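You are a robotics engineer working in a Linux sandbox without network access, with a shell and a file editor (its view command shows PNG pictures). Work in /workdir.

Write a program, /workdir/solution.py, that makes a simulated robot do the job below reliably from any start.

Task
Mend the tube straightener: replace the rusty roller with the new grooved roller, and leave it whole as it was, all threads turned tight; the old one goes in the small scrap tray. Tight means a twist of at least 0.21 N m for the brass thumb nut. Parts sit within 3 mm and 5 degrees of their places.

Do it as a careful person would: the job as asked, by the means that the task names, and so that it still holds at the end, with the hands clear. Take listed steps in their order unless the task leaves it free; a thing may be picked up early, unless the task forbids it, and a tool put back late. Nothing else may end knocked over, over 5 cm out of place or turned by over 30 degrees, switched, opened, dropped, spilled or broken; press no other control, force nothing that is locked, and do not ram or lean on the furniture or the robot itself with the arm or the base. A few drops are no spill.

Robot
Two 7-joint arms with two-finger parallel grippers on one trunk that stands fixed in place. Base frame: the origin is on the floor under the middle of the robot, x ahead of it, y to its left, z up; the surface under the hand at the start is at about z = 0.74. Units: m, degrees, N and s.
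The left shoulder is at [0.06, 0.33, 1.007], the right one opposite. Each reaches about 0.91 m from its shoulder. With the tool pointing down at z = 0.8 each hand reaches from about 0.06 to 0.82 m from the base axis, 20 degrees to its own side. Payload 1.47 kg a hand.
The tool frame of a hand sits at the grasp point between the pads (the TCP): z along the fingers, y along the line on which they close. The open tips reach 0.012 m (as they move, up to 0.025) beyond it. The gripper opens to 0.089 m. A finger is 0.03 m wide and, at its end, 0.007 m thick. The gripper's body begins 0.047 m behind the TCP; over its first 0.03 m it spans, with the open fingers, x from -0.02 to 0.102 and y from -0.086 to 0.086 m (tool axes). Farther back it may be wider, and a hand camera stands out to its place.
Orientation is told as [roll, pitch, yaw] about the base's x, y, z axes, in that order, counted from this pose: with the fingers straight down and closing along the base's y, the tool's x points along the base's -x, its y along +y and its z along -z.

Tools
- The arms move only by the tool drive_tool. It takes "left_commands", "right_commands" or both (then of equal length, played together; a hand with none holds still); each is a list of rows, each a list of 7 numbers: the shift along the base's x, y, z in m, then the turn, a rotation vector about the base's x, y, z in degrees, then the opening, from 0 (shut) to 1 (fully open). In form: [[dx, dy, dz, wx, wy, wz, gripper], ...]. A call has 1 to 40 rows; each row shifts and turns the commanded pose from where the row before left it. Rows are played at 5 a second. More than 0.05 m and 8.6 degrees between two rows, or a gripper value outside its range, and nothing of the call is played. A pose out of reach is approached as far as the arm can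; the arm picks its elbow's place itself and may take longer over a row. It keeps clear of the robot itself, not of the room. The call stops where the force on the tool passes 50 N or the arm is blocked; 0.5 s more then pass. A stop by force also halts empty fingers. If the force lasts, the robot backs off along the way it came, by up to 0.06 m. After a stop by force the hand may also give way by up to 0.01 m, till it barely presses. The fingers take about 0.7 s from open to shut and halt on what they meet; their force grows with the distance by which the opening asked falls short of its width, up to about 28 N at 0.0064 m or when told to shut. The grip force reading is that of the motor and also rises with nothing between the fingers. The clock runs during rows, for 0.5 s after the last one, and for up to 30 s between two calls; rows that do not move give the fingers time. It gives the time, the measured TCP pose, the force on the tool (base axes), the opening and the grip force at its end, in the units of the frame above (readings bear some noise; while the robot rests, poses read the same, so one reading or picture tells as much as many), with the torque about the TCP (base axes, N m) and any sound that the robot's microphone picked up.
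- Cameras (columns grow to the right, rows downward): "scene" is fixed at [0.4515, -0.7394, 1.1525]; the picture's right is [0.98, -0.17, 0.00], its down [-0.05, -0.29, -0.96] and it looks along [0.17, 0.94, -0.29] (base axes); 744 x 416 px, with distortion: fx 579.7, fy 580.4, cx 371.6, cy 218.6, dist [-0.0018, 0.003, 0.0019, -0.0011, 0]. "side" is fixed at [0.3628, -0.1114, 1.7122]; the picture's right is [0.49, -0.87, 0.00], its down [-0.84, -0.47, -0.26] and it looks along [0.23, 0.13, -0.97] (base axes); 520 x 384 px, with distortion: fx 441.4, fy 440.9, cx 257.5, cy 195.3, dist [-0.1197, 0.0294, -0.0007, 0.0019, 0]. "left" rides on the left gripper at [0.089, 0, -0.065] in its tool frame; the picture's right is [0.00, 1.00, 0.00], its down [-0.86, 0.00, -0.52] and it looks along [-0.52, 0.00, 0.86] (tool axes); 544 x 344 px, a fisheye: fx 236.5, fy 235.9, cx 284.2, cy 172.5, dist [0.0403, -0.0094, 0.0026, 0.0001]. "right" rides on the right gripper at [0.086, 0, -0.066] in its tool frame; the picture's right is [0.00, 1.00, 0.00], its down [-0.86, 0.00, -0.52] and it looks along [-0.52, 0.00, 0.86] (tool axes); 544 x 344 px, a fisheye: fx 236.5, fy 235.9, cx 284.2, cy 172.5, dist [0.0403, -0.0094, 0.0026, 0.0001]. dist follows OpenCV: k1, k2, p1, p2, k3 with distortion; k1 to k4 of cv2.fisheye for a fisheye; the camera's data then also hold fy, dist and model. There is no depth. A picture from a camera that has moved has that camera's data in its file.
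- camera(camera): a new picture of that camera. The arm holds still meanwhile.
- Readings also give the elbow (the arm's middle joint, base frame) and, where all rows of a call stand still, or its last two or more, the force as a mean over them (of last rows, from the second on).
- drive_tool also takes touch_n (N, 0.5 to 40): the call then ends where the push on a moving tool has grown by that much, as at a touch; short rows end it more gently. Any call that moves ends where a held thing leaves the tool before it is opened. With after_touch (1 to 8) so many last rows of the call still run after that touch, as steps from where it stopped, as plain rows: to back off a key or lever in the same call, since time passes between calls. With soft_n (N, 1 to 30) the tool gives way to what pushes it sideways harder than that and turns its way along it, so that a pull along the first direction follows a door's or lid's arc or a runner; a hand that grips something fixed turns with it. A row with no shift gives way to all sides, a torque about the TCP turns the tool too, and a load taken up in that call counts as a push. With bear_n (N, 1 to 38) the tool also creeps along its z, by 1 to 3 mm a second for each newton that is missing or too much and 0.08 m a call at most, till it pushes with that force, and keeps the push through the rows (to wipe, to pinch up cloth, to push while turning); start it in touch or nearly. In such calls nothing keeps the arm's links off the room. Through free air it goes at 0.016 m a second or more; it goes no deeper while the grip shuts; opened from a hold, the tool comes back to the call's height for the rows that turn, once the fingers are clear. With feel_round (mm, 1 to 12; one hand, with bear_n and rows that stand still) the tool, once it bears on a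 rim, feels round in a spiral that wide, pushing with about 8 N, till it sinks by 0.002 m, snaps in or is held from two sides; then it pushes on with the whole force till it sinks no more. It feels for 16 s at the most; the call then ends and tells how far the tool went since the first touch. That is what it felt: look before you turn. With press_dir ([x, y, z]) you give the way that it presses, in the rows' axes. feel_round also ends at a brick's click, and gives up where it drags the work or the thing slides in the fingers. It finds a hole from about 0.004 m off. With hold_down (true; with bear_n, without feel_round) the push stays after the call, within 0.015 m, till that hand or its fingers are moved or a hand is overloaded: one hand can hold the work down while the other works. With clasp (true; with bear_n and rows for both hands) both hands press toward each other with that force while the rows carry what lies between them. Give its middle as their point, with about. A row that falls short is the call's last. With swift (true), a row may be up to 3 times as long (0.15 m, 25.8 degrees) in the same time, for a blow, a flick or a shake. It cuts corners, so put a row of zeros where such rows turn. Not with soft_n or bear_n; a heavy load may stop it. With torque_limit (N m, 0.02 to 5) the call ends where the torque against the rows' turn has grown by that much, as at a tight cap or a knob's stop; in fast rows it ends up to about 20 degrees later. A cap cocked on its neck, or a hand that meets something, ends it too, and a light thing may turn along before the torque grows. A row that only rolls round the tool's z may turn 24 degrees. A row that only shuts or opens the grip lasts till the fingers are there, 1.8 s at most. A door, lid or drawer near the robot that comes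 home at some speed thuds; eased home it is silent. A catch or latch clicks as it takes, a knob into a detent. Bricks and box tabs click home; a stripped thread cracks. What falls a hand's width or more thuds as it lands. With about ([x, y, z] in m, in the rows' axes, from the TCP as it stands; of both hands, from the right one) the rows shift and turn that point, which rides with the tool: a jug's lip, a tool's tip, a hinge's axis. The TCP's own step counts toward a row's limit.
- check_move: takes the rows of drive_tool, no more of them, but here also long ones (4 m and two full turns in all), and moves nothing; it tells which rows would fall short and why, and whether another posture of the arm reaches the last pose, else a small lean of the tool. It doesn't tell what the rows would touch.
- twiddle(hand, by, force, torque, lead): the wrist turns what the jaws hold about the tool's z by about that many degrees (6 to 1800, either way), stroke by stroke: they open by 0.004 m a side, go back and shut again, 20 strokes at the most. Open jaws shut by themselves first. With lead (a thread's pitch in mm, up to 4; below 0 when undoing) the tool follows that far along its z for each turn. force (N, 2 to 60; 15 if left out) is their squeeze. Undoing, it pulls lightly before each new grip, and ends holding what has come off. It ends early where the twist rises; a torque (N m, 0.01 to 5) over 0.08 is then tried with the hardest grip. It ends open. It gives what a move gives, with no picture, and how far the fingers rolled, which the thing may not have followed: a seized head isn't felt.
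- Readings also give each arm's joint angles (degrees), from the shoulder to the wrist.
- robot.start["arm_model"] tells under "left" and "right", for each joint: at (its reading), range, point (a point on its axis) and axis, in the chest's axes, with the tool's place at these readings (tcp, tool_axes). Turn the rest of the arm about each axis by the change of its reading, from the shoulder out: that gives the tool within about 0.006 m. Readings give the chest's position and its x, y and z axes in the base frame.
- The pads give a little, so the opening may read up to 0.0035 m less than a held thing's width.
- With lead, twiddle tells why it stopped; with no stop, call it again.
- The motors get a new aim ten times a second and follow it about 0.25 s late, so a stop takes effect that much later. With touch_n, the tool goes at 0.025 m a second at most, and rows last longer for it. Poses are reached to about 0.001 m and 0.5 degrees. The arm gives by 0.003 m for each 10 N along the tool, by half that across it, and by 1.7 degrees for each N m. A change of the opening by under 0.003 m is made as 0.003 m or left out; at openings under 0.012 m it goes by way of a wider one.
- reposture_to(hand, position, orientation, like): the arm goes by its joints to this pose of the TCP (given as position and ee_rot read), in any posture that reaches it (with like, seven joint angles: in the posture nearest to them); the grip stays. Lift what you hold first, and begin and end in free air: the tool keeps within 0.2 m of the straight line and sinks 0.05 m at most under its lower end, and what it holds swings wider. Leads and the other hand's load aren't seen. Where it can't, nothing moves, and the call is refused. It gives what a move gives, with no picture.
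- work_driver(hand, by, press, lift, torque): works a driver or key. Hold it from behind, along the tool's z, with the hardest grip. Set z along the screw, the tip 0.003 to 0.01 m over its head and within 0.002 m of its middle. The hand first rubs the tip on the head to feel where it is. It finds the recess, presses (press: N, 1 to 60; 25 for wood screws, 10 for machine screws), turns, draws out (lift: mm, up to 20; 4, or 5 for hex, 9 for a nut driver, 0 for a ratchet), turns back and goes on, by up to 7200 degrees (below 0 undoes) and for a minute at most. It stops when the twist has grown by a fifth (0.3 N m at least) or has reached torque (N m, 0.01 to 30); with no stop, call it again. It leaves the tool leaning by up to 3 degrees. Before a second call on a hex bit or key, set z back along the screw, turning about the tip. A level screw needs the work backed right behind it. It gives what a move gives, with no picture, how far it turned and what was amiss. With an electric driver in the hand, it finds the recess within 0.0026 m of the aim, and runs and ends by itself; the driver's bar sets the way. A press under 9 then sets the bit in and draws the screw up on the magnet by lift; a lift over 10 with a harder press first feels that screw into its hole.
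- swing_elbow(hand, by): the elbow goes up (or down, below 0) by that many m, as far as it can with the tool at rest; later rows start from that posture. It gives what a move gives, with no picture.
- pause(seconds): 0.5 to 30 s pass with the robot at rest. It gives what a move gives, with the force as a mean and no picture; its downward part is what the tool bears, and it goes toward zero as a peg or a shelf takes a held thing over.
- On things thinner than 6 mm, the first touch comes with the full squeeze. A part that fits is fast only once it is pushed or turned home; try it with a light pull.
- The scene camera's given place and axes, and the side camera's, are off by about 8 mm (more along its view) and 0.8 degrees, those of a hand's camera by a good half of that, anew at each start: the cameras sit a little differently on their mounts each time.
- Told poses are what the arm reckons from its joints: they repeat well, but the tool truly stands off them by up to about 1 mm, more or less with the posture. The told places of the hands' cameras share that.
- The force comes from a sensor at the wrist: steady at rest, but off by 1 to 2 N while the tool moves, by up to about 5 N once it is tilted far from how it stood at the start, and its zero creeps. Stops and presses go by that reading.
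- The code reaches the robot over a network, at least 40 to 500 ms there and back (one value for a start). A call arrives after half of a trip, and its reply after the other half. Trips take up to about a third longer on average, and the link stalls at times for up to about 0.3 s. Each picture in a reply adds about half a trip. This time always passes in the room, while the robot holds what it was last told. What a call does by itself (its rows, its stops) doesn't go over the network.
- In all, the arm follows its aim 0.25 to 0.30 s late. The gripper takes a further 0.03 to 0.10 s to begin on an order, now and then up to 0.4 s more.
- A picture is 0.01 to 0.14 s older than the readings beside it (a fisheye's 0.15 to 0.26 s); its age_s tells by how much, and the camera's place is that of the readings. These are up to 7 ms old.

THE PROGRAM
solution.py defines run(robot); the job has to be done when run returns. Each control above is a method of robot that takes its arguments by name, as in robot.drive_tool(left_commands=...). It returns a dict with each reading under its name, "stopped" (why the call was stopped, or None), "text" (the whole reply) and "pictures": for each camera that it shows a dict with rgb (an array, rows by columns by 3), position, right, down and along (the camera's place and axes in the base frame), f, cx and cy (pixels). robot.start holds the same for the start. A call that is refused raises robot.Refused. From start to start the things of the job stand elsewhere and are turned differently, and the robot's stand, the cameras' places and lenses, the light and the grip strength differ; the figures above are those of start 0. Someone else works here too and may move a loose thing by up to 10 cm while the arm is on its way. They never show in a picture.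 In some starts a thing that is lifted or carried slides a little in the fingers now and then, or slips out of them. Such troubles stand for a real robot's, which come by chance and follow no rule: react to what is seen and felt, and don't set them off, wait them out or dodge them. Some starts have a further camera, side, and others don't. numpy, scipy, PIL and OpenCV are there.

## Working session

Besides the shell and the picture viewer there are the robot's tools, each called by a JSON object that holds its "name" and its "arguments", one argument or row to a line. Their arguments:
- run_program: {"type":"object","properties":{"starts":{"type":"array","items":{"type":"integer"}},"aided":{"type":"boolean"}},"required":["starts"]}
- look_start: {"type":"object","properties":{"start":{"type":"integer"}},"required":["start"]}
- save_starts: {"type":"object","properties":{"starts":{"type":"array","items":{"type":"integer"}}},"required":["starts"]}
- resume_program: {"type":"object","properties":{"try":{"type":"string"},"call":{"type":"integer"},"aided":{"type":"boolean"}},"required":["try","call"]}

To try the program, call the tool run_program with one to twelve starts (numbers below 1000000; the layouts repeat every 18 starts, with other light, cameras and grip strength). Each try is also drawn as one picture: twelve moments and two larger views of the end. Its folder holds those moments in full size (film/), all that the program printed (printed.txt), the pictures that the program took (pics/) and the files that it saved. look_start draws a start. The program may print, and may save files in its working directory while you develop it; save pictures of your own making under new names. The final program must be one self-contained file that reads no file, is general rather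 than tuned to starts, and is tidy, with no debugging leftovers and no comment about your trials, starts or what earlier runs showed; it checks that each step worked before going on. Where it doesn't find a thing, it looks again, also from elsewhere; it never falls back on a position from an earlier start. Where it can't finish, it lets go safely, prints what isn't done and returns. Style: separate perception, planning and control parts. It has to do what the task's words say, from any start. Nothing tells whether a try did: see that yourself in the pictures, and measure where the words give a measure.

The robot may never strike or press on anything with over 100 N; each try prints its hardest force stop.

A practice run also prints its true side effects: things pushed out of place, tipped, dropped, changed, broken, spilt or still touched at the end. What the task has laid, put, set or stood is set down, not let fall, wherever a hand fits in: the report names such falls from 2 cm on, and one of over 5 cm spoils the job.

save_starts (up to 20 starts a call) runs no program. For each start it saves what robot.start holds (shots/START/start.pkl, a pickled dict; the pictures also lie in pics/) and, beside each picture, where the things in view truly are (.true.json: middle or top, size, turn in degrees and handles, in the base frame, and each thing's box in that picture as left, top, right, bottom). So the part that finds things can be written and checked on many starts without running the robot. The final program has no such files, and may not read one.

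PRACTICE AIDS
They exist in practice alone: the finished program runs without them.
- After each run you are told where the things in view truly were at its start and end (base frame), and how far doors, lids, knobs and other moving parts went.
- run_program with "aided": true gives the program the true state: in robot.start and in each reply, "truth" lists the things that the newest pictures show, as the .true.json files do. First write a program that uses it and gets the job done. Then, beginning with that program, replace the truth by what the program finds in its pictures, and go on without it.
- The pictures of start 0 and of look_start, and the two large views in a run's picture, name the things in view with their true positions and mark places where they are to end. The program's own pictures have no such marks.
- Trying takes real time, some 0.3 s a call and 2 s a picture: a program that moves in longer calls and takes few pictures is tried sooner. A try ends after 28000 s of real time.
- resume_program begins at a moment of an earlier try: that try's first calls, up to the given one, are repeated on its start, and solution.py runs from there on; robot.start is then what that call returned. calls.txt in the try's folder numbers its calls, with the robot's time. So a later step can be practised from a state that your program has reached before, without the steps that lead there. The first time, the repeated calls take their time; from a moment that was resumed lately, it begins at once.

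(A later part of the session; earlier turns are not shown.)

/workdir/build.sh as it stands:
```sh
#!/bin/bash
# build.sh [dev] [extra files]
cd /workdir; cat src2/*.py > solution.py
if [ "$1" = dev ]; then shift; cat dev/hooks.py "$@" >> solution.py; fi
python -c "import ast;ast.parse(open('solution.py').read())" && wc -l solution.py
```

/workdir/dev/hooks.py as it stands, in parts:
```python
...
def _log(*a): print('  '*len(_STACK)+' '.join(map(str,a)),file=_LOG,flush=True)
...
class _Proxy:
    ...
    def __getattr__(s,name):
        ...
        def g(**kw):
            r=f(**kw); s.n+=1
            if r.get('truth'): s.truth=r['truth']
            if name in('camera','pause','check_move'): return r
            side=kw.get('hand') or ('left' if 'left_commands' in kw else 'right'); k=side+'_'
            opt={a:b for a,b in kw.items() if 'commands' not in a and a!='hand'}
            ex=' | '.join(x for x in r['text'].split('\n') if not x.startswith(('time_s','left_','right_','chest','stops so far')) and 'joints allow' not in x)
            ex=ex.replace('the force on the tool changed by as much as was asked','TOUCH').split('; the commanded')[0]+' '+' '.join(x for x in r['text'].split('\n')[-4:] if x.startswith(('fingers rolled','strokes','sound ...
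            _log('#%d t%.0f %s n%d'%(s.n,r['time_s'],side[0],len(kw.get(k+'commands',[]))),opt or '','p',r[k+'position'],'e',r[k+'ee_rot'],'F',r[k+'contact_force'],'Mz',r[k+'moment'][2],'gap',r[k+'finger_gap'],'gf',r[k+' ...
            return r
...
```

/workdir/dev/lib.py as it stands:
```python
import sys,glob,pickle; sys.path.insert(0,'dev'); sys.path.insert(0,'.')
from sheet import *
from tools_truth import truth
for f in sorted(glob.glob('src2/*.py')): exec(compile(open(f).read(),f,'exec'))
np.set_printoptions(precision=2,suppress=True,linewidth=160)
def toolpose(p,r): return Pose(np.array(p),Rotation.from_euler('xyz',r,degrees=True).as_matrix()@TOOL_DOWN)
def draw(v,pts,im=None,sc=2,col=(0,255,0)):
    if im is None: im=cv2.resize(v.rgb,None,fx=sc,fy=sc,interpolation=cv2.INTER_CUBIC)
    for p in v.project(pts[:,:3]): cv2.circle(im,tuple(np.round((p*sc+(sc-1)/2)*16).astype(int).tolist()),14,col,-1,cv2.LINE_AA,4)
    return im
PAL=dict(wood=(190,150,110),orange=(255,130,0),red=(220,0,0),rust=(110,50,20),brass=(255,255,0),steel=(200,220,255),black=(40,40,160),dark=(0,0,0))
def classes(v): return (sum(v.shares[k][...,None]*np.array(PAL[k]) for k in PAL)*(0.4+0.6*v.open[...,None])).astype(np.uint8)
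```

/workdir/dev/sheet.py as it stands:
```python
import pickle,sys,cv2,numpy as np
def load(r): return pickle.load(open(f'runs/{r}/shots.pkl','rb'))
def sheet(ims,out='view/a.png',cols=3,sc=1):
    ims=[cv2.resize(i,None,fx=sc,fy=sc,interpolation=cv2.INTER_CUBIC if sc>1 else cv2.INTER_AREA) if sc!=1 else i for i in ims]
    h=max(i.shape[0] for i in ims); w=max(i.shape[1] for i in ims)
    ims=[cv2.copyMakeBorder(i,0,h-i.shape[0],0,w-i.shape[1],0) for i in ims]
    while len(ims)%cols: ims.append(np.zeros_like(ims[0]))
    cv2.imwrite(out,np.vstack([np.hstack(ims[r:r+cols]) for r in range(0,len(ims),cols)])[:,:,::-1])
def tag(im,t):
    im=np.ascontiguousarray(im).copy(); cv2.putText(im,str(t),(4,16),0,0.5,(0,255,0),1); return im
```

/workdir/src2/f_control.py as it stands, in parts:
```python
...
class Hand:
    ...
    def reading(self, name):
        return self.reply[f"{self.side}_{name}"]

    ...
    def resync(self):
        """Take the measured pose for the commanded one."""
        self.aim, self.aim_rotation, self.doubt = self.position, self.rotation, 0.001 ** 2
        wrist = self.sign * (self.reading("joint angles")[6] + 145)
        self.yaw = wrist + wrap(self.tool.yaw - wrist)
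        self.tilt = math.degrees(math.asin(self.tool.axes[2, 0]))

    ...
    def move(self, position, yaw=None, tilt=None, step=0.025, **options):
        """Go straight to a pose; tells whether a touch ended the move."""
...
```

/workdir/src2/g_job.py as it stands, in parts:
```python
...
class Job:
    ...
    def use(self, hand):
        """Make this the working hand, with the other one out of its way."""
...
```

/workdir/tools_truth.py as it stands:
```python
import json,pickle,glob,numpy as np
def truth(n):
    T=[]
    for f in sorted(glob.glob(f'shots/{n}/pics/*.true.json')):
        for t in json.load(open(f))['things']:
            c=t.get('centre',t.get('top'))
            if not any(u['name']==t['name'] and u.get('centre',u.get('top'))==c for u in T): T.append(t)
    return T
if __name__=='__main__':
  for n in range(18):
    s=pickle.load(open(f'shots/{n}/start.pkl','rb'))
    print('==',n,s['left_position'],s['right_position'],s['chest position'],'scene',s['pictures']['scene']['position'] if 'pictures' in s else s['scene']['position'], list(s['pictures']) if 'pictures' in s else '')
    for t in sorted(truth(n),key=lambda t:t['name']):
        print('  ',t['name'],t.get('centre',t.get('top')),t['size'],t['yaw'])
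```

```bash
cd /workdir
grep -vE "^ *#[0-9]+ t[0-9]+ . n(1|8) " runs/014_start40/log.txt | cut -c1-260 | head -230
```

```text
> survey
  = spot_base -> True <0.5600 -0.0750 0.7400 y-0.0 l0.0>
  > calibrate left
    #1 t4 r n7  p [0.3295, -0.4003, 1.0271] e [0.3, 0.0, -30.2] F [0.4, -0.2, -0.3] Mz 0.01 gap 0.0888 gf 0.1  
    #2 t7 l n11  p [0.5765, 0.0027, 0.9398] e [0.1, 0.2, 20.0] F [0.1, 0.1, -0.3] Mz 0.0 gap 0.0888 gf 0.0  
    * look 4 grooved[0.564, -0.002, 0.783]/0 brass[0.564, -0.002, 0.813]/0
    #5 t12 l n4  p [0.5981, -0.0689, 0.8746] e [0.0, 0.0, 14.8] F [-0.4, 0.0, -0.4] Mz 0.01 gap 0.0888 gf 0.0  
    * look 7 short[0.613, -0.074, 0.801]/0
    #8 t17 l n11  p [0.5802, -0.0564, 0.8754] e [0.0, 0.1, 90.2] F [-0.1, 0.3, -0.1] Mz 0.0 gap 0.0888 gf 0.0  
    * look 10 long[0.564, -0.074, 0.801]/0 rusty[0.564, -0.074, 0.783]/0
    #11 t22 l n11  p [0.5607, -0.0704, 0.8757] e [0.1, -0.1, 164.8] F [0.1, 0.5, -0.3] Mz 0.0 gap 0.0888 gf 0.0  
    * look 13 long[0.564, -0.074, 0.801]/0 rusty[0.564, -0.074, 0.783]/0
    = calibrate -> [0.0004 0.0026 -0.0039 -0.0022 -0.0065 0.0006] <0.5645 -0.0731 0.7400 y-0.1 l0.0>
  < calibrate (view4,view7,view10,view13)
  > calibrate right
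    #14 t27 l n5  p [0.5613, -0.0701, 0.9202] e [0.1, -0.1, 164.9] F [-0.1, 0.4, -0.4] Mz 0.0 gap 0.0888 gf 0.0  
    #15 t33 l n22  p [0.3294, 0.4005, 1.0279] e [0.0, 0.1, 30.0] F [0.1, 0.1, -0.1] Mz 0.0 gap 0.0888 gf 0.1  
    #16 t37 r n15  p [0.5824, -0.1515, 0.9404] e [0.0, 0.2, -19.9] F [0.3, -0.2, 0.1] Mz 0.0 gap 0.0888 gf 0.0  
    * look 18 grooved[0.564, -0.146, 0.783]/0 brass[0.564, -0.146, 0.813]/0
    #19 t41 r n5  p [0.603, -0.0778, 0.875] e [0.0, -0.1, -15.2] F [0.1, 0.1, -0.2] Mz 0.0 gap 0.0888 gf 0.0  
    * look 21 short[0.613, -0.074, 0.801]/0
    #22 t46 r n11  p [0.5848, -0.092, 0.8753] e [0.0, -0.1, -89.8] F [0.0, -0.3, 0.0] Mz 0.0 gap 0.0888 gf 0.0  
    * look 24 long[0.564, -0.074, 0.801]/0 rusty[0.564, -0.074, 0.783]/0
    #25 t52 r n11  p [0.5657, -0.0783, 0.8757] e [0.0, 0.1, -165.0] F [0.3, 0.0, 0.0] Mz 0.0 gap 0.0888 gf 0.0  
    * look 27 long[0.564, -0.074, 0.801]/0 rusty[0.564, -0.074, 0.783]/0
    = calibrate -> [-0.0007 0.0001 0.0028 -0.0017 -0.0087 -0.0020] <0.5638 -0.0743 0.7400 y0.2 l0.0>
  < calibrate (view18,view21,view24,view27)
  = rusty_roller -> new roller
  = find scrap tray view4 (0.62,0,0.3,0.56) -> (0.6517,<0.5898 0.1945 0.7400 y22.3 l0.0>)
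  = find scrap tray view7 (0.62,0,0.3,0.56) -> (0.2507,<0.5896 -0.1194 0.7400 y-179.9 l0.0>)
  = find scrap tray view10 (0.62,0,0.3,0.56) -> (0.1675,<0.5719 0.2470 0.7400 y18.0 l0.0>)
  = find scrap tray view13 (0.62,0,0.3,0.56) -> (0.2815,<0.5753 0.2288 0.7400 y20.7 l0.0>)
  = find scrap tray view18 (0.62,0,0.3,0.56) -> (0.2107,<0.6037 0.1847 0.7400 y117.0 l0.0>)
  = find scrap tray view21 (0.62,0,0.3,0.56) -> (0.1322,<0.6034 0.1799 0.7400 y0.4 l0.0>)
  = find scrap tray view24 (0.62,0,0.3,0.56) -> (0.108,<0.5831 -0.1082 0.7400 y-0.2 l0.0>)
  = find scrap tray view27 (0.62,0,0.3,0.56) -> (0.2943,<0.5953 0.1746 0.7400 y22.3 l0.0>)
  = find new roller view4 (0.62,0,0.3,0.56) -> (0.3342,<0.5694 -0.2583 0.7400 y-0.0 l0.0>)
  = find new roller view7 (0.62,0,0.3,0.56) -> (0.3814,<0.5692 -0.2584 0.7400 y-0.0 l0.0>)
  = find new roller view10 (0.62,0,0.3,0.56) -> (0.2226,<0.5032 0.4189 0.7400 y-0.0 l0.0>)
  = find new roller view13 (0.62,0,0.3,0.56) -> (0.4165,<0.5688 -0.2594 0.7400 y-0.0 l0.0>)
  = find new roller view18 (0.62,0,0.3,0.56) -> (0.4195,<0.5698 -0.2602 0.7400 y-0.0 l0.0>)
  = find new roller view21 (0.62,0,0.3,0.56) -> (0.1053,<0.6553 0.1301 0.7400 y-0.0 l0.0>)
  = find new roller view24 (0.62,0,0.3,0.56) -> (0.3858,<0.5685 -0.2624 0.7400 y-0.0 l0.0>)
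  = find new roller view27 (0.62,0,0.3,0.56) -> (0.2877,<0.5685 -0.2609 0.7400 y-0.0 l0.0>)
> undo thumb nut
  > approach thumb nut f
    = plan_pick -> Grip(right [0.5641 -0.1463 0.8338] y-90 t0 g0.042)
    #28 t71 r n11  p [0.5634, -0.1461, 0.8702] e [-0.1, -0.2, -89.9] F [0.0, -0.2, 0.3] Mz 0.01 gap 0.0421 gf 0.1  
    * look 30 grooved[0.564, -0.146, 0.783]/0 brass[0.564, -0.146, 0.813]/0
    = refit_base view30 -> True <0.5635 -0.0743 0.7400 y0.2 l0.0>
  < approach Grip(right [0.5638 -0.1463 0.8338] y-90 t0 g0.042)
  #34 t80 r n5  p [0.5632, -0.146, 0.8335] e [0.0, -0.1, 159.6] F [0.2, 0.2, 0.5] Mz -0.01 gap 0.0421 gf 0.1  
  #92 t188 r n9 {'touch_n': 6} p [0.5637, -0.1469, 0.8406] e [0.1, -0.2, -20.1] F [0.8, -1.5, 0.6] Mz -0.01 gap 0.03 gf 28.1 stopped in row 4 (right hand): TOUCH 
  #98 t200 r n9 {'touch_n': 6} p [0.5633, -0.1455, 0.8577] e [0.0, -0.1, -20.1] F [-0.3, -0.1, -0.2] Mz -0.01 gap 0.03 gf 27.9  
  > lift right
    #99 t202 r n3 {'touch_n': 18} p [0.5635, -0.145, 0.8703] e [0.0, -0.1, -20.1] F [0.1, -0.3, 0.1] Mz 0.0 gap 0.03 gf 28.2  
< undo right
> lay_aside right
  = plan_place -> (Grip(right [0.4580 -0.0742 0.7677] y-90 t-0 g0.042),<0.4580 -0.0742 0.7400 y0.2 l0.0>)
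  > set_down right Grip(right [0.4580 -0.0742 0.7677] y-90 t-0 g0.042) <0.4580 -0.0742 0.7400 y0.2 l0.0>
    #100 t205 r n10  p [0.4577, -0.0736, 0.87] e [0.0, 0.1, -90.0] F [0.4, 0.1, 0.1] Mz 0.01 gap 0.03 gf 27.5  
    #101 t210 r n19 {'touch_n': 5.0} p [0.4571, -0.0732, 0.7766] e [0.0, 0.0, -89.9] F [0.3, 0.1, 0.5] Mz 0.0 gap 0.03 gf 28.1  
    #102 t212 r n9 {'touch_n': 3.0} p [0.4576, -0.0737, 0.7676] e [0.0, 0.0, -89.9] F [0.9, -0.2, 0.9] Mz 0.01 gap 0.03 gf 28.0 stopped in row 8 (right hand): TOUCH 
    > release right 0.042
      #104 t217 r n11  p [0.4574, -0.0737, 0.8701] e [0.0, 0.1, -89.9] F [-0.1, 0.5, 0.6] Mz 0.0 gap 0.0416 gf 0.0  
  < set_down True
> undo thumb nut
  > approach thumb nut f
    = plan_pick -> Grip(left [0.5633 -0.0023 0.8338] y90 t0 g0.042)
    #105 t219 r n5  p [0.4576, -0.0739, 0.92] e [0.1, 0.1, -89.9] F [0.2, 0.0, 0.8] Mz -0.01 gap 0.0416 gf 0.1  
    #106 t223 r n15  p [0.3296, -0.3995, 1.0268] e [0.1, -0.1, -30.2] F [0.9, 0.1, 0.9] Mz 0.0 gap 0.0888 gf 0.1  
    #107 t228 l n20  p [0.5646, -0.002, 0.8698] e [0.2, -0.1, 90.1] F [0.2, 0.1, 0.2] Mz -0.01 gap 0.0416 gf 0.0  
    * look 109 grooved[0.564, -0.002, 0.783]/0 brass[0.564, -0.002, 0.813]/0
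    = refit_base view109 -> True <0.5642 -0.0733 0.7400 y-0.0 l0.0>
  < approach Grip(left [0.5642 -0.0013 0.8338] y90 t0 g0.042)
  #113 t237 l n4  p [0.5643, -0.0014, 0.8342] e [0.2, -0.1, 20.0] F [0.2, 0.0, 0.1] Mz 0.0 gap 0.0416 gf 0.0  
  #171 t351 l n9 {'touch_n': 6} p [0.5647, -0.0006, 0.8569] e [0.2, 0.2, -159.8] F [-0.3, -0.1, -0.6] Mz -0.01 gap 0.0297 gf 27.7  
  > lift left
    #172 t352 l n3 {'touch_n': 18} p [0.5646, -0.0004, 0.8703] e [0.2, 0.1, -159.8] F [0.0, -0.1, -0.7] Mz -0.01 gap 0.0297 gf 27.5  
< undo left
> lay_aside left
  = plan_place -> (Grip(left [0.4587 -0.1733 0.7678] y90 t0 g0.042),<0.4587 -0.1733 0.7400 y-0.0 l0.0>)
  > set_down left Grip(left [0.4587 -0.1733 0.7678] y90 t0 g0.042) <0.4587 -0.1733 0.7400 y-0.0 l0.0>
    #173 t356 l n15  p [0.4596, -0.1733, 0.8699] e [0.0, 0.0, 90.4] F [-0.1, 0.0, -0.8] Mz 0.0 gap 0.0297 gf 28.0  
    #174 t361 l n19 {'touch_n': 5.0} p [0.4596, -0.1733, 0.777] e [0.0, 0.0, 90.0] F [-0.4, -0.1, -0.9] Mz -0.01 gap 0.0297 gf 27.8  
    #175 t364 l n9 {'touch_n': 3.0} p [0.46, -0.1734, 0.7686] e [0.0, 0.0, 90.0] F [-0.4, 0.1, -0.1] Mz 0.0 gap 0.0297 gf 28.0 stopped in row 7 (left hand): TOUCH 
    > release left 0.042
      #177 t368 l n11  p [0.4601, -0.1731, 0.8696] e [0.0, 0.0, 90.0] F [-0.2, -0.2, -0.3] Mz 0.0 gap 0.0416 gf 0.1  
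  < set_down True
> take long tie bar f
  > approach long tie bar f
    = plan_pick -> Grip(left [0.5642 -0.0733 0.8232] y90 t0 g0.036)
    #178 t370 l n6  p [0.5641, -0.0739, 0.8705] e [0.0, 0.0, 89.9] F [-0.1, 0.1, 0.1] Mz -0.01 gap 0.0356 gf 0.0  
    * look 180 long[0.564, -0.074, 0.801]/0 rusty[0.564, -0.074, 0.783]/0
    = refit_base view180 -> True <0.5643 -0.0733 0.7400 y-0.0 l0.0>
    #182 t377 l n10 {'touch_n': 5.0} p [0.5639, -0.0732, 0.823] e [0.0, -0.1, 90.0] F [-0.2, -0.2, -0.2] Mz 0.01 gap 0.0356 gf 0.2  
  < approach Grip(left [0.5643 -0.0733 0.8232] y90 t0 g0.036)
  * look 185 long[0.564, -0.074, 0.801]/0 rusty[0.564, -0.074, 0.783]/0
  = measure_load left view185 -> (<0.5647 -0.0732 0.7963 y-0.1 l0.2>,0.915)
  > lift left
    #186 t383 l n10 {'touch_n': 18} p [0.564, -0.0731, 0.8699] e [0.0, 0.0, 90.0] F [-0.2, -0.3, -3.4] Mz 0.0 gap 0.024 gf 27.8  
< take left
> lay_aside left
  = plan_place -> (Grip(left [0.4588 0.0867 0.7672] y90 t0 g0.036),<0.4588 0.0867 0.7400 y-0.0 l0.0>)
  > set_down left Grip(left [0.4588 0.0867 0.7672] y90 t0 g0.036) <0.4588 0.0867 0.7400 y-0.0 l0.0>
    #188 t391 l n19 {'touch_n': 5.0} p [0.4588, 0.087, 0.7751] e [0.0, 0.0, 90.0] F [-0.3, -0.2, -3.3] Mz 0.0 gap 0.024 gf 28.0  
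    #189 t393 l n9 {'touch_n': 3.0} p [0.4582, 0.0868, 0.7676] e [0.0, 0.0, 90.0] F [-0.4, -0.1, -2.8] Mz -0.01 gap 0.024 gf 27.9 stopped in row 7 (left hand): TOUCH 
    > release left 0.036
      #191 t398 l n11  p [0.4578, 0.0867, 0.8694] e [0.0, 0.0, 89.9] F [-0.3, -0.2, -0.1] Mz 0.0 gap 0.0356 gf 0.0  
  < set_down True
> scrap rusty roller
  > fetch rusty roller f
    > take rusty roller f
      > approach rusty roller f
        = plan_pick -> Grip(left [0.5643 -0.0733 0.7975] y180 t0 g0.058)
        #192 t402 l n13  p [0.565, -0.0737, 0.8699] e [-0.2, 0.0, -179.8] F [-0.5, -0.6, -0.5] Mz 0.0 gap 0.0575 gf 0.1  
        * look 194 rusty[0.564, -0.074, 0.783]/0
        = refit_base view194 -> True <0.5647 -0.0735 0.7400 y-0.0 l0.0>
        #196 t409 l n15 {'touch_n': 5.0} p [0.5647, -0.0739, 0.7982] e [-0.1, 0.0, -180.0] F [-0.3, -0.3, -0.1] Mz 0.0 gap 0.0575 gf 0.1  
      < approach Grip(left [0.5647 -0.0735 0.7975] y180 t0 g0.058)
      * look 199 rusty[0.564, -0.074, 0.783]/0
      = measure_load left view199 -> (<0.5634 -0.0732 0.7711 y-0.0 l1.0>,0.7568)
      > lift left
        #200 t417 l n15 {'touch_n': 18} p [0.565, -0.073, 0.8704] e [0.0, 0.1, -179.9] F [-0.2, -0.3, -2.8] Mz -0.02 gap 0.0459 gf 27.7  
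    < take left
  < fetch left
  = plan_place -> (Grip(left [0.5898 0.1945 0.7705] y60 t0 g0.058),<0.5898 0.1945 0.7440 y22.3 l0.0>)
  #201 t422 l n17  p [0.5901, 0.1951, 0.9004] e [0.1, 0.4, 60.0] F [-0.5, -0.4, -3.0] Mz 0.0 gap 0.0459 gf 27.0  
  * look 203 rusty[0.591, 0.196, 0.885]/0 small[0.589, 0.194, 0.758]/0
  > confirm scrap tray view203
    = find scrap tray view203 (0.5898,0.1945,0.015,0.015) -> (0.4696,<0.5888 0.1937 0.7400 y22.2 l0.0>)
  < confirm True
  > set_down left Grip(left [0.5898 0.1945 0.7705] y60 t0 g0.058) <0.5898 0.1945 0.7440 y22.3 l0.0>
    #204 t426 l n2  p [0.5899, 0.1949, 0.8699] e [-0.1, 0.0, 60.0] F [-0.1, -0.3, -2.6] Mz -0.01 gap 0.0459 gf 28.0  
    #205 t430 l n19 {'touch_n': 5.0} p [0.5904, 0.1948, 0.7792] e [0.0, 0.0, 60.0] F [0.0, -0.2, -2.9] Mz -0.01 gap 0.0459 gf 27.3  
    #206 t433 l n9 {'touch_n': 3.0} p [0.5908, 0.1949, 0.7713] e [0.0, 0.0, 60.0] F [0.2, -0.3, -2.6] Mz -0.01 gap 0.0459 gf 28.2 stopped in row 7 (left hand): TOUCH 
    > release left 0.058
      #208 t437 l n10  p [0.5907, 0.1952, 0.8704] e [0.0, 0.0, 60.0] F [-0.3, -0.1, -0.4] Mz -0.02 gap 0.0575 gf 0.1  
  < set_down True
> mount new roller (0,0,0.031)
  > fetch new roller f
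    > take new roller f
      > approach new roller f
        = plan_pick -> Grip(right [0.5698 -0.2602 0.7665] y-135 t0 g0.070)
        #209 t440 l n5  p [0.5907, 0.1958, 0.9198] e [0.0, 0.0, 60.0] F [-0.5, -0.2, -0.4] Mz -0.02 gap 0.0575 gf 0.1  
        #210 t444 l n14  p [0.3295, 0.3996, 1.0273] e [0.0, -0.1, 30.1] F [-0.4, -0.3, -0.5] Mz 0.01 gap 0.0883 gf 0.1  
        #211 t448 r n15  p [0.5699, -0.2597, 0.8688] e [0.1, 0.0, -135.3] F [0.1, -0.3, 0.9] Mz 0.0 gap 0.0699 gf 0.0  
        * look 213 grooved[0.568, -0.259, 0.752]/0
        > confirm new roller view213
          = find new roller view213 (0.5698,-0.2602,0.015,0.015) -> (0.5025,<0.5676 -0.2599 0.7400 y-0.0 l0.0>)
        < confirm True
        #215 t456 r n21 {'touch_n': 5.0} p [0.5674, -0.2592, 0.7663] e [0.2, 0.1, -135.2] F [-0.1, -0.7, 0.8] Mz 0.0 gap 0.0699 gf 0.1  
      < approach Grip(right [0.5676 -0.2599 0.7665] y-135 t0 g0.070)
      * look 218 grooved[0.568, -0.258, 0.752]/0
      = measure_load right view218 -> (<0.5669 -0.2593 0.7401 y0.0 l1.6>,0.6646)
      > lift right
        #219 t464 r n11  p [0.5676, -0.2597, 0.8704] e [-0.2, 0.0, -135.1] F [-0.1, -0.4, -1.9] Mz -0.01 gap 0.0451 gf 27.8  
    < take right
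  < fetch right
  > fit_on right (0,0,0.031)
    = plan_place -> (Grip(right [0.5647 -0.0735 0.7975] y-180 t0 g0.058),<0.5647 -0.0735 0.7710 y-0.0 l0.0>)
    > line_up right (0,0,0.031)
      #221 t468 r n4  p [0.5642, -0.073, 0.851] e [0.0, -0.1, 180.0] F [0.4, -0.2, -1.6] Mz -0.01 gap 0.0451 gf 27.6  
      * look 223 grooved[0.565, -0.072, 0.837]/0
      = measure_load right view223 -> (<0.5636 -0.0730 0.8251 y-45.0 l2.0>,0.7427)
      = refit_base view223 -> True <0.5636 -0.0741 0.7400 y0.3 l0.0>
    #225 t476 r n30 {'touch_n': 5.0} p [0.5645, -0.0739, 0.8213] e [0.0, -0.1, 180.0] F [0.0, -0.3, -1.5] Mz 0.0 gap 0.0451 gf 28.0 stopped in row 19 (right hand): TOUCH 
    #226 t480 r n10 {'bear_n': 8, 'feel_round': 3} p [0.5632, -0.0747, 0.7976] e [0.0, 0.2, 180.0] F [0.2, -0.4, -0.9] Mz 0.0 gap 0.0451 gf 28.1 the right tool went since the first touch: [-0.0015, -0.0007, -0.0238] | stopped in row 10 (right hand): it sank an
    #227 t482 r n3 {'touch_n': 5.0} p [0.5635, -0.0746, 0.7976] e [0.0, 0.2, 180.0] F [0.1, -0.4, -1.3] Mz 0.0 gap 0.0451 gf 27.7 stopped in row 3 (right hand): TOUCH 
    > release right 0.058
  * look 231 grooved[0.564, -0.073, 0.783]/0
  = height_over_seat new roller view231 -> 0.000196
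> mount long tie bar (0,0,0.056)
  > fetch long tie bar f
    > take long tie bar f
      > approach long tie bar f
        = plan_pick -> Grip(left [0.4590 0.0869 0.7672] y90 t0 g0.048)
        #232 t490 r n5  p [0.5636, -0.0747, 0.9199] e [-0.1, 0.2, 180.0] F [0.2, -0.1, 1.0] Mz -0.01 gap 0.0575 gf 0.0  
        #233 t495 r n21  p [0.3299, -0.4, 1.0267] e [0.0, 0.0, -30.0] F [-0.3, -0.1, 0.9] Mz 0.0 gap 0.0888 gf 0.2  
        #234 t499 l n15  p [0.4589, 0.0862, 0.8698] e [0.1, 0.2, 90.3] F [-0.1, -0.2, -0.2] Mz 0.0 gap 0.0483 gf 0.1  
        * look 236 long[0.458, 0.086, 0.745]/0
        > confirm long tie bar view236
          = find long tie bar view236 (0.459,0.08691,0.015,0.015) -> (0.5313,<0.4593 0.0869 0.7400 y-0.1 l0.0>)
        < confirm True
        #238 t508 l n21 {'touch_n': 5.0} p [0.459, 0.0867, 0.767] e [0.0, 0.3, 90.2] F [-0.1, -0.2, -0.5] Mz 0.0 gap 0.0483 gf 0.0  
      < approach Grip(left [0.4593 0.0869 0.7672] y90 t0 g0.048)
      * look 241 long[0.459, 0.086, 0.745]/0
      = measure_load left view241 -> (<0.4596 0.0870 0.7403 y0.2 l0.1>,0.9265)
      > lift left
        #242 t516 l n11  p [0.459, 0.087, 0.8691] e [0.2, -0.1, 90.2] F [-0.3, -0.4, -3.3] Mz -0.01 gap 0.024 gf 27.6  
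    < take left
  < fetch left
  > fit_on left (0,0,0.056)
    = plan_place -> (Grip(left [0.5636 -0.0741 0.8232] y90 t0 g0.036),<0.5636 -0.0741 0.7960 y0.3 l0.0>)
    > line_up left (0,0,0.056)
      #244 t520 l n3  p [0.5627, -0.0747, 0.8518] e [0.1, 0.2, 90.2] F [-0.1, -0.5, -3.5] Mz -0.01 gap 0.024 gf 27.8  
      * look 246 grooved[0.564, -0.073, 0.783]/0 long[0.563, -0.075, 0.83]/0
      = measure_load left view246 -> (<0.5638 -0.0741 0.8255 y0.2 l0.1>,0.889)
      = refit_base view246 -> True <0.5645 -0.0734 0.7400 y0.0 l0.0>
    #248 t528 l n17 {'touch_n': 5.0} p [0.5632, -0.0747, 0.8229] e [-0.3, 0.0, 90.2] F [-0.5, -0.1, -2.5] Mz -0.01 gap 0.024 gf 28.0 stopped in row 17 (left hand): TOUCH 
    > release left 0.036
      #250 t531 l n5  p [0.5638, -0.074, 0.8705] e [0.2, 0.2, 90.3] F [0.0, -0.2, -0.5] Mz -0.01 gap 0.0356 gf 0.0  
  * look 252 grooved[0.564, -0.073, 0.783]/0 long[0.564, -0.074, 0.801]/0
  = height_over_seat long tie bar view252 -> 0.0002633
> mount thumb nut (0,-0.072,0.066)
  > fetch thumb nut f
    > take thumb nut f
      > approach thumb nut f
        = plan_pick -> Grip(left [0.4577 -0.0740 0.7678] y90 t0 g0.054)
        #253 t537 l n5  p [0.4571, -0.0739, 0.8696] e [0.2, 0.2, 90.2] F [-0.1, -0.2, -0.4] Mz 0.0 gap 0.0537 gf 0.0  
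        * look 255 brass[0.458, -0.073, 0.748]/0
        > confirm thumb nut view255
          = find thumb nut view255 (0.4577,-0.07399,0.015,0.015) -> (0.3713,<0.4581 -0.0721 0.7400 y-0.0 l0.0>)
        < confirm True
        #257 t545 l n21 {'touch_n': 5.0} p [0.4585, -0.0722, 0.7668] e [-0.2, -0.1, 89.7] F [0.0, -0.3, -0.1] Mz -0.01 gap 0.0537 gf 0.1  
      < approach Grip(left [0.4581 -0.0721 0.7678] y90 t0 g0.054)
      * look 260 brass[0.458, -0.073, 0.748]/0
      = measure_load left view260 -> (<0.4592 -0.0712 0.7401 y-0.0 l1.0>,0.9592)
      > lift left
        #261 t552 l n11  p [0.4584, -0.0725, 0.8691] e [-0.2, -0.1, 89.7] F [-0.2, -0.2, -0.8] Mz -0.01 gap 0.0297 gf 27.7  
    < take left
  < fetch left
  > fit_on left (0,-0.072,0.066)
    = plan_place -> (Grip(left [0.5645 -0.1454 0.8338] y90 t0 g0.042),<0.5645 -0.1454 0.8060 y0.0 l0.0>)
    #262 t555 l n6  p [0.5644, -0.1454, 0.8698] e [0.3, 0.1, 90.1] F [0.0, -0.4, -1.0] Mz -0.01 gap 0.0297 gf 27.9  
    > line_up left (0,-0.072,0.066)
      #263 t556 l n3  p [0.5639, -0.1456, 0.8523] e [-0.1, -0.2, 90.2] F [-0.3, -0.5, -0.5] Mz 0.0 gap 0.0297 gf 28.1  
      * look 265 grooved[0.564, -0.146, 0.783]/0 brass[0.564, -0.146, 0.833]/0
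      = measure_load left view265 -> (<0.5647 -0.1445 0.8253 y0.5 l1.3>,0.9807)
      = refit_base view265 -> True <0.5643 -0.0737 0.7400 y-0.0 l0.0>
```

```bash
cd /workdir; grep -vE "^ *#[0-9]+ t[0-9]+ . n(1|8) " runs/014_start40/log.txt | cut -c1-330 | tail -n +231 | grep -vE "release|approach|plan_|fetch|take" | head -90; for s in 52 42; do echo == $s; grep -B3 -A1 -E "out of reach" runs/014_start$s/log.txt | cut -c1-400 | head -8; done
```

```text
    #267 t562 l n12 {'touch_n': 5.0} p [0.5641, -0.1463, 0.8445] e [-0.1, -0.3, 90.2] F [-0.2, 0.4, -0.3] Mz -0.01 gap 0.0297 gf 27.9 stopped in row 7 (left hand): TOUCH 
    #268 t569 l n10 {'bear_n': 8, 'feel_round': 3} p [0.5637, -0.1458, 0.8398] e [-0.4, 0.1, 90.2] F [1.0, 0.1, 0.3] Mz -0.01 gap 0.0297 gf 27.9 the left tool went since the first touch: [-0.0004, 0.0008, -0.005] | stopped in row 10 (left hand): it sank and bears again, or is held from two sides 
    #269 t570 l n6 {'touch_n': 5.0} p [0.5637, -0.1457, 0.8397] e [-0.2, 0.3, 90.3] F [0.2, -0.1, 0.2] Mz -0.01 gap 0.0297 gf 28.0 stopped in row 3 (left hand): TOUCH 
      #271 t574 l n4  p [0.5632, -0.1455, 0.8697] e [0.0, -0.2, 90.3] F [-0.2, -0.2, -0.6] Mz -0.01 gap 0.0424 gf 0.1  
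  * look 273 grooved[0.564, -0.146, 0.783]/0 brass[0.564, -0.146, 0.821]/0
  = height_over_seat thumb nut view273 -> 0.008174
> tighten thumb nut
    #274 t578 l n6  p [0.5635, -0.1452, 0.92] e [0.2, 0.2, 90.3] F [-0.2, -0.4, -0.1] Mz -0.01 gap 0.0424 gf 0.1  
    #275 t584 l n25  p [0.331, 0.3999, 1.0281] e [0.1, -0.1, 30.1] F [0.0, -0.3, -0.3] Mz 0.0 gap 0.0888 gf 0.2  
    #276 t588 r n16  p [0.5642, -0.1458, 0.8694] e [0.0, -0.2, -90.1] F [0.0, 0.4, 1.0] Mz 0.01 gap 0.0424 gf 0.0  
    * look 278 grooved[0.564, -0.146, 0.783]/0 brass[0.564, -0.146, 0.821]/0
    = refit_base view278 -> True <0.5632 -0.0737 0.7400 y0.2 l0.0>
  #281 t596 r n2  p [0.5631, -0.1454, 0.8417] e [0.1, -0.1, -90.0] F [0.0, 0.2, 0.6] Mz -0.01 gap 0.0424 gf 0.0  
  #282 t637 r n0 {'by': 720, 'force': 15, 'lead': 1.25, 'torque': 0.3} p [0.5635, -0.1466, 0.8411] e [-0.6, -0.1, 89.3] F [-0.1, -0.2, 0.9] Mz -0.01 gap 0.0443 gf 0.0 fingers rolled: 720.0 | strokes: 5 fingers rolled: 720.0 strokes: 5
  #283 t643 r n25  p [0.5636, -0.1458, 0.8383] e [0.1, 0.0, -89.6] F [0.1, -0.2, 0.7] Mz 0.01 gap 0.0448 gf 0.0  
  #284 t685 r n0 {'by': 720, 'force': 15, 'lead': 1.25, 'torque': 0.3} p [0.5637, -0.1475, 0.8375] e [0.6, 0.2, 90.1] F [-0.1, -0.1, 0.7] Mz 0.0 gap 0.0448 gf 0.1 fingers rolled: 720.0 | strokes: 5 fingers rolled: 720.0 strokes: 5
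  #285 t691 r n25  p [0.5637, -0.1449, 0.837] e [-0.2, 0.3, -89.7] F [0.2, -0.1, 0.6] Mz -0.01 gap 0.0448 gf 0.0  
  #286 t732 r n0 {'by': 720, 'force': 15, 'lead': 1.25, 'torque': 0.3} p [0.5636, -0.1463, 0.8375] e [-0.1, -0.6, 90.0] F [0.0, 0.0, 0.7] Mz -0.01 gap 0.0448 gf 0.0 fingers rolled: 720.0 | strokes: 5 fingers rolled: 720.0 strokes: 5
  #287 t738 r n25  p [0.5638, -0.1465, 0.8343] e [0.1, 0.2, -89.8] F [0.1, -0.2, 0.9] Mz 0.0 gap 0.0448 gf 0.1  
  #288 t751 r n0 {'by': 720, 'force': 15, 'lead': 1.25, 'torque': 0.3} p [0.5635, -0.1463, 0.8343] e [0.1, 0.2, -93.9] F [-0.3, 0.1, 0.5] Mz -0.01 gap 0.0448 gf 0.0 fingers rolled: 1.0 | strokes: 2 | stopped: the twist at the wrist rose to the torque asked for fingers rolled: 1.0 strokes: 2
    #290 t754 r n4  p [0.5632, -0.1461, 0.8696] e [0.1, 0.3, -93.9] F [0.0, -0.1, 0.5] Mz 0.0 gap 0.0416 gf 0.1  
  * look 293 grooved[0.564, -0.146, 0.783]/0 brass[0.564, -0.146, 0.813]/0
  = refit_base view293 -> True <0.5635 -0.0738 0.7400 y0.2 l0.0>
  = height_over_seat thumb nut view293 -> -0.0005465
> mount thumb nut (0,0.072,0.066)
        #294 t760 r n6  p [0.5635, -0.146, 0.9205] e [-0.1, 0.1, -89.9] F [-0.3, 0.4, 0.4] Mz 0.0 gap 0.0416 gf 0.1  
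        #295 t764 r n15  p [0.3297, -0.3991, 1.027] e [-0.1, -0.1, -29.8] F [0.3, 1.0, 0.3] Mz 0.0 gap 0.0888 gf 0.1  
        #296 t770 l n25  p [0.4608, -0.1758, 0.8704] e [0.3, -0.2, 75.0] F [-0.1, -0.4, 0.0] Mz 0.0 gap 0.054 gf 0.1  
        * look 298 brass[0.46, -0.174, 0.748]/0
        > confirm thumb nut view298
          = find thumb nut view298 (0.4606,-0.1747,0.015,0.015) -> (0.3779,<0.4609 -0.1733 0.7400 y-0.0 l0.0>)
        < confirm True
        #300 t779 l n21 {'touch_n': 5.0} p [0.4607, -0.1742, 0.7666] e [0.3, -0.1, 74.9] F [-0.2, -0.7, -0.4] Mz 0.01 gap 0.054 gf 0.0  
      * look 303 brass[0.461, -0.174, 0.748]/0
      = measure_load left view303 -> (<0.4620 -0.1729 0.7401 y0.0 l0.8>,0.9412)
      > lift left
        #304 t786 l n11  p [0.4607, -0.1737, 0.8693] e [0.2, 0.0, 75.0] F [-0.1, -0.6, -1.2] Mz -0.01 gap 0.03 gf 27.8  
  > fit_on left (0,0.072,0.066)
    > line_up left (0,0.072,0.066)
      #306 t790 l n4  p [0.5637, -0.0018, 0.8515] e [0.1, 0.1, 90.1] F [-0.1, -0.4, -1.0] Mz 0.01 gap 0.03 gf 27.6  
      * look 308 grooved[0.564, -0.002, 0.783]/0 brass[0.564, -0.002, 0.832]/0
      = measure_load left view308 -> (<0.5645 -0.0007 0.8249 y15.1 l1.0>,0.9313)
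      = refit_base view308 -> True <0.5645 -0.0731 0.7400 y-0.0 l0.0>
    #310 t796 l n12 {'touch_n': 5.0} p [0.5637, -0.0016, 0.8399] e [0.1, 0.1, 90.1] F [-0.1, 0.2, -0.4] Mz 0.02 gap 0.03 gf 27.9 stopped in row 8 (left hand): TOUCH 
      #312 t799 l n4  p [0.5636, -0.0024, 0.8701] e [-0.3, -0.2, 90.1] F [-0.4, -0.3, -0.5] Mz 0.0 gap 0.0416 gf 0.0  
  * look 314 grooved[0.564, -0.002, 0.783]/0 brass[0.564, -0.002, 0.821]/0
  = height_over_seat thumb nut view314 -> 0.007562
> tighten thumb nut
    #315 t804 l n5  p [0.5638, -0.0026, 0.9198] e [-0.3, -0.2, 90.1] F [-0.2, -0.3, -0.5] Mz 0.0 gap 0.0416 gf 0.1  
    #316 t809 l n20  p [0.3295, 0.4, 1.028] e [0.0, 0.2, 29.8] F [0.1, -0.5, -0.5] Mz 0.0 gap 0.0888 gf 0.0  
    #317 t815 r n20  p [0.5644, -0.0019, 0.8705] e [-0.1, -0.1, -90.0] F [-0.5, -0.1, 1.0] Mz -0.01 gap 0.0421 gf 0.1  
    * look 319 grooved[0.564, -0.002, 0.783]/0 brass[0.564, -0.002, 0.821]/0
    = refit_base view319 -> True <0.5642 -0.0736 0.7400 y0.3 l0.0>
  #322 t823 r n2  p [0.5629, -0.0006, 0.8412] e [-0.1, -0.1, -90.0] F [0.2, 0.2, 0.6] Mz 0.0 gap 0.0421 gf 0.0  
  #323 t865 r n0 {'by': 720, 'force': 15, 'lead': 1.25, 'torque': 0.3} p [0.5636, -0.0022, 0.839] e [-0.5, -0.2, 90.2] F [-0.3, 0.5, 0.5] Mz 0.0 gap 0.0451 gf 0.0 fingers rolled: 720.0 | strokes: 5 fingers rolled: 720.0 strokes: 5
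  #324 t871 r n25  p [0.5636, -0.0019, 0.8395] e [0.1, 0.5, -90.3] F [-0.6, 0.2, 0.3] Mz 0.01 gap 0.0451 gf 0.1  
  #325 t912 r n0 {'by': 720, 'force': 15, 'lead': 1.25, 'torque': 0.3} p [0.5635, -0.0029, 0.8379] e [-0.5, 0.1, 89.3] F [-0.2, 0.4, 0.3] Mz 0.01 gap 0.0451 gf 0.1 fingers rolled: 720.0 | strokes: 5 fingers rolled: 720.0 strokes: 5
  #326 t918 r n25  p [0.5633, -0.0006, 0.8347] e [-0.1, 0.1, -90.1] F [0.1, 0.1, 0.6] Mz 0.01 gap 0.0451 gf 0.1  
  #327 t960 r n0 {'by': 720, 'force': 15, 'lead': 1.25, 'torque': 0.3} p [0.5636, -0.003, 0.8336] e [-0.6, 0.1, 89.9] F [0.0, 0.3, 0.8] Mz 0.0 gap 0.0451 gf 0.0 fingers rolled: 720.0 | strokes: 5 fingers rolled: 720.0 strokes: 5
  #328 t966 r n25  p [0.563, -0.0006, 0.8339] e [0.3, 0.5, -90.0] F [-0.4, 0.2, 0.5] Mz 0.01 gap 0.0451 gf 0.1  
  #329 t979 r n0 {'by': 720, 'force': 15, 'lead': 1.25, 'torque': 0.3} p [0.5642, -0.001, 0.8337] e [0.2, 0.3, -114.7] F [-0.4, 0.2, 0.7] Mz 0.01 gap 0.0456 gf 0.1 fingers rolled: 10.0 | strokes: 2 | stopped: the twist at the wrist rose to the torque asked for fingers rolled: 10.0 strokes: 2
    #331 t982 r n4  p [0.5642, -0.0011, 0.8705] e [0.2, 0.3, -114.7] F [-0.5, 0.1, 0.6] Mz 0.01 gap 0.0416 gf 0.1  
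  #332 t984 r n4  p [0.5638, -0.0015, 0.8704] e [0.0, 0.1, -90.0] F [0.0, 0.3, 0.7] Mz 0.01 gap 0.0416 gf 0.0  
  * look 334 grooved[0.564, -0.002, 0.783]/0 brass[0.564, -0.002, 0.813]/0
  = refit_base view334 -> True <0.5642 -0.0736 0.7400 y0.3 l0.0>
  = height_over_seat thumb nut view334 -> 0.0003506
> tighten thumb nut
    #335 t988 r n5  p [0.6131, -0.109, 0.8701] e [-0.1, 0.2, -90.1] F [-0.3, 0.6, 0.8] Mz 0.02 gap 0.0416 gf 0.2  
    * look 337 grooved[0.613, -0.11, 0.783]/0 brass[0.613, -0.11, 0.813]/0
    = refit_base view337 -> True <0.5635 -0.0741 0.7400 y0.1 l0.0>
  #341 t1009 r n0 {'by': 720, 'force': 15, 'lead': 1.25, 'torque': 0.3} p [0.6125, -0.1103, 0.8342] e [0.0, 0.1, -115.0] F [-0.5, 0.2, 0.6] Mz 0.01 gap 0.0456 gf 0.1 fingers rolled: 10.0 | strokes: 2 | stopped: the twist at the wrist rose to the torque asked for fingers rolled: 10.0 strokes: 2
    #343 t1012 r n4  p [0.6125, -0.1107, 0.8704] e [0.0, 0.1, -115.0] F [-0.1, 0.2, 0.8] Mz 0.0 gap 0.0416 gf 0.0  
  #344 t1014 r n4  p [0.613, -0.1097, 0.8696] e [-0.1, 0.2, -89.9] F [0.1, -0.1, 1.2] Mz 0.01 gap 0.0416 gf 0.1  
  * look 346 grooved[0.613, -0.11, 0.783]/0 brass[0.613, -0.11, 0.813]/0
  = refit_base view346 -> True <0.5635 -0.0742 0.7400 y0.1 l0.0>
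  = height_over_seat thumb nut view346 -> -0.0005953
> tighten thumb nut
    #347 t1019 r n3  p [0.6126, -0.0384, 0.8709] e [0.0, 0.1, -90.1] F [0.1, 0.1, 0.9] Mz 0.0 gap 0.0416 gf 0.0  
    * look 349 grooved[0.613, -0.038, 0.783]/0 brass[0.613, -0.038, 0.813]/0
    = refit_base view349 -> True <0.5640 -0.0741 0.7400 y0.1 l0.0>
  #353 t1040 r n0 {'by': 720, 'force': 15, 'lead': 1.25, 'torque': 0.3} p [0.6132, -0.0369, 0.8334] e [0.1, 0.2, -114.9] F [-0.2, 0.0, 1.2] Mz 0.0 gap 0.0456 gf 0.1 fingers rolled: 10.0 | strokes: 2 | stopped: the twist at the wrist rose to the torque asked for fingers rolled: 10.0 strokes: 2
    #355 t1043 r n4  p [0.6132, -0.0377, 0.8697] e [0.2, 0.2, -114.9] F [0.1, 0.2, 0.9] Mz 0.0 gap 0.0416 gf 0.0  
  #356 t1045 r n4  p [0.6129, -0.0368, 0.8699] e [0.1, 0.2, -90.2] F [-0.1, 0.4, 1.3] Mz 0.01 gap 0.0416 gf 0.0  
  * look 358 grooved[0.613, -0.038, 0.783]/0 brass[0.613, -0.038, 0.813]/0
  = refit_base view358 -> True <0.5639 -0.0742 0.7400 y0.0 l0.0>
  = height_over_seat thumb nut view358 -> -0.0004022
#359 t1050 r n6  p [0.6123, -0.0369, 0.9203] e [0.1, 0.2, -90.3] F [0.2, 0.6, 0.7] Mz 0.0 gap 0.0416 gf 0.1  
#360 t1054 r n19  p [0.3288, -0.4002, 1.0264] e [0.0, 0.1, -30.1] F [-0.1, 0.3, 0.5] Mz 0.01 gap 0.0883 gf 0.1  
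END
== 52
> lay_aside left
  = plan_place -> (Grip(left [0.5085 -0.1244 0.7678] y90 t0 g0.042),<0.5085 -0.1244 0.7400 y0.3 l0.0>)
  > set_down left Grip(left [0.5085 -0.1244 0.7678] y90 t0 g0.042) <0.5085 -0.1244 0.7400 y0.3 l0.0>
    #167 t294 l n15  p [0.5326, -0.0816, 0.8706] e [-0.2, 0.5, 115.6] F [0.9, 0.5, -0.8] Mz -0.01 gap 0.0297 gf 27.7 left hand out of reach, approached as far as the arm can: row 12 (row 12: joint 1 at its end (1 is at the shoulder); short by 0.008 m and 4.0 degrees) 
  ! set_down Trouble('the left hand was stopped: out of reach')
! lay_aside Trouble('the left hand was stopped: out of reach')
Traceback (most recent call last):
--
== 42
    < take right
  < fetch right
  = plan_place -> (Grip(right [0.5608 0.0928 0.7705] y-135 t0 g0.058),<0.5608 0.0928 0.7440 y10.2 l0.0>)
  #193 t376 r n11  p [0.5614, 0.061, 0.8961] e [0.0, -0.1, -140.4] F [0.0, -0.2, -2.8] Mz 0.01 gap 0.046 gf 27.2 right hand out of reach, approached as far as the arm can: row 10 (row 10: joint 1 at its end (1 is at the shoulder); short by 0.008 m and 1.0 degrees) 
! scrap Trouble('the right hand was stopped: out of reach')
Traceback (most recent call last):
--
  File "solution.py", line 753, in move
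```

```bash
cd /workdir; sed -i "s/'gf',r\[k+'grip_force'\],ex\[:200\])/'gf',r[k+'grip_force'],'q',[round(q) for q in r[k+'joint angles']],ex[:200])/" dev/hooks.py
cat > dev/p1.py <<'E'
def _run(robot):
    job=Job(robot)
    for h in job.hands:
        job.use(h); s=h.sign
        _log(h.reading('joint angles'))
        h.move([0.45,0.15*s,1.0],30*s)
        try:
            h.reply=robot.reposture_to(hand=h.side,position=[0.55,0.1*s,0.98],orientation=[0,0,30*s],like=[10,10,20,100,0,70,-115]); h.resync()
        except Exception as e: _log('refused',e)
        for p,t in [((0.6,0,.87),20),((0.6,0,.87),200),((0.6,0,.87),20),((0.5,-0.2,.87),90),((0.5,-0.2,.87),270),((0.45,-0.2,.87),15),((0.45,0.4,.87),15),((0.7,0.42,.87),15),((0.7,0.42,.87),285),((0.45,0.0,.87),285),((0.45,0.0,.87),0),((0.33,0.4,1.03),30),((0.55,-0.15,.87),90),((0.33,0.4,1.03),30),((0.55,-0.15,.87),0),((0.33,0.4,1.03),30),((0.55,-0.15,.87),180)]:
            try: h.move([p[0],p[1]*s,p[2]],t*s)
            except Trouble as e: _log(e)
E
./build.sh dev dev/p1.py
```

```text
1255 solution.py
```

{"name": "run_program", "arguments": {
  "starts": [52],
  "aided": true
}}

```text
start 52: the program ran to its end; ended at 207 s after 41 calls; force stops 0; side effects: none; picture: runs/015_start52/film.png
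truly, at the start (base frame, m): grooved roller middle [0.613, 0.048, 0.783], turned -90.0 degrees; grooved roller middle [0.767, 0.023, 0.752], turned -133.0 degrees; grooved roller middle [0.614, -0.096, 0.783], turned -90.0 degrees; grooved roller middle [0.662, 0.012, 0.783], turned -90.0 degrees; grooved roller middle [0.663, -0.06, 0.783], turned -90.0 degrees; long tie bar middle [0.614, -0.024, 0.801], turned -90.0 degrees; short tie bar middle [0.663, -0.024, 0.801], turned -90.0 degrees; brass thumb nut middle [0.613, 0.048, 0.813], turned -90.0 degrees; brass thumb nut middle [0.614, -0.096, 0.813], turned -90.0 degrees; brass thumb nut middle [0.662, 0.012, 0.813], turned -90.0 degrees; brass thumb nut middle [0.663, -0.06, 0.813], turned -90.0 degrees; rusty roller middle [0.614, -0.024, 0.783], turned -90.0 degrees; strt scrap top [0.63, 0.226, 0.744], turned -93.0 degrees; small scrap tray middle [0.63, 0.226, 0.758], turned -93.0 degrees
truly, at the end (base frame, m): grooved roller middle [0.613, 0.048, 0.783], turned -90.0 degrees; grooved roller middle [0.767, 0.023, 0.752], turned -133.0 degrees; grooved roller middle [0.614, -0.096, 0.783], turned -90.0 degrees; grooved roller middle [0.662, 0.012, 0.783], turned -90.0 degrees; grooved roller middle [0.663, -0.06, 0.783], turned -90.0 degrees; long tie bar middle [0.614, -0.024, 0.801], turned -90.0 degrees; short tie bar middle [0.663, -0.024, 0.801], turned -90.0 degrees; brass thumb nut middle [0.613, 0.048, 0.813], turned -90.0 degrees; brass thumb nut middle [0.614, -0.096, 0.813], turned -90.0 degrees; brass thumb nut middle [0.662, 0.012, 0.813], turned -90.0 degrees; brass thumb nut middle [0.663, -0.06, 0.813], turned -90.0 degrees; rusty roller middle [0.614, -0.024, 0.783], turned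 -90.0 degrees; strt scrap top [0.63, 0.226, 0.744], turned -93.0 degrees; small scrap tray middle [0.63, 0.226, 0.758], turned -93.0 degrees; leaflet middle [0.956, -0.022, 0.873], turned -82.0 degrees
```

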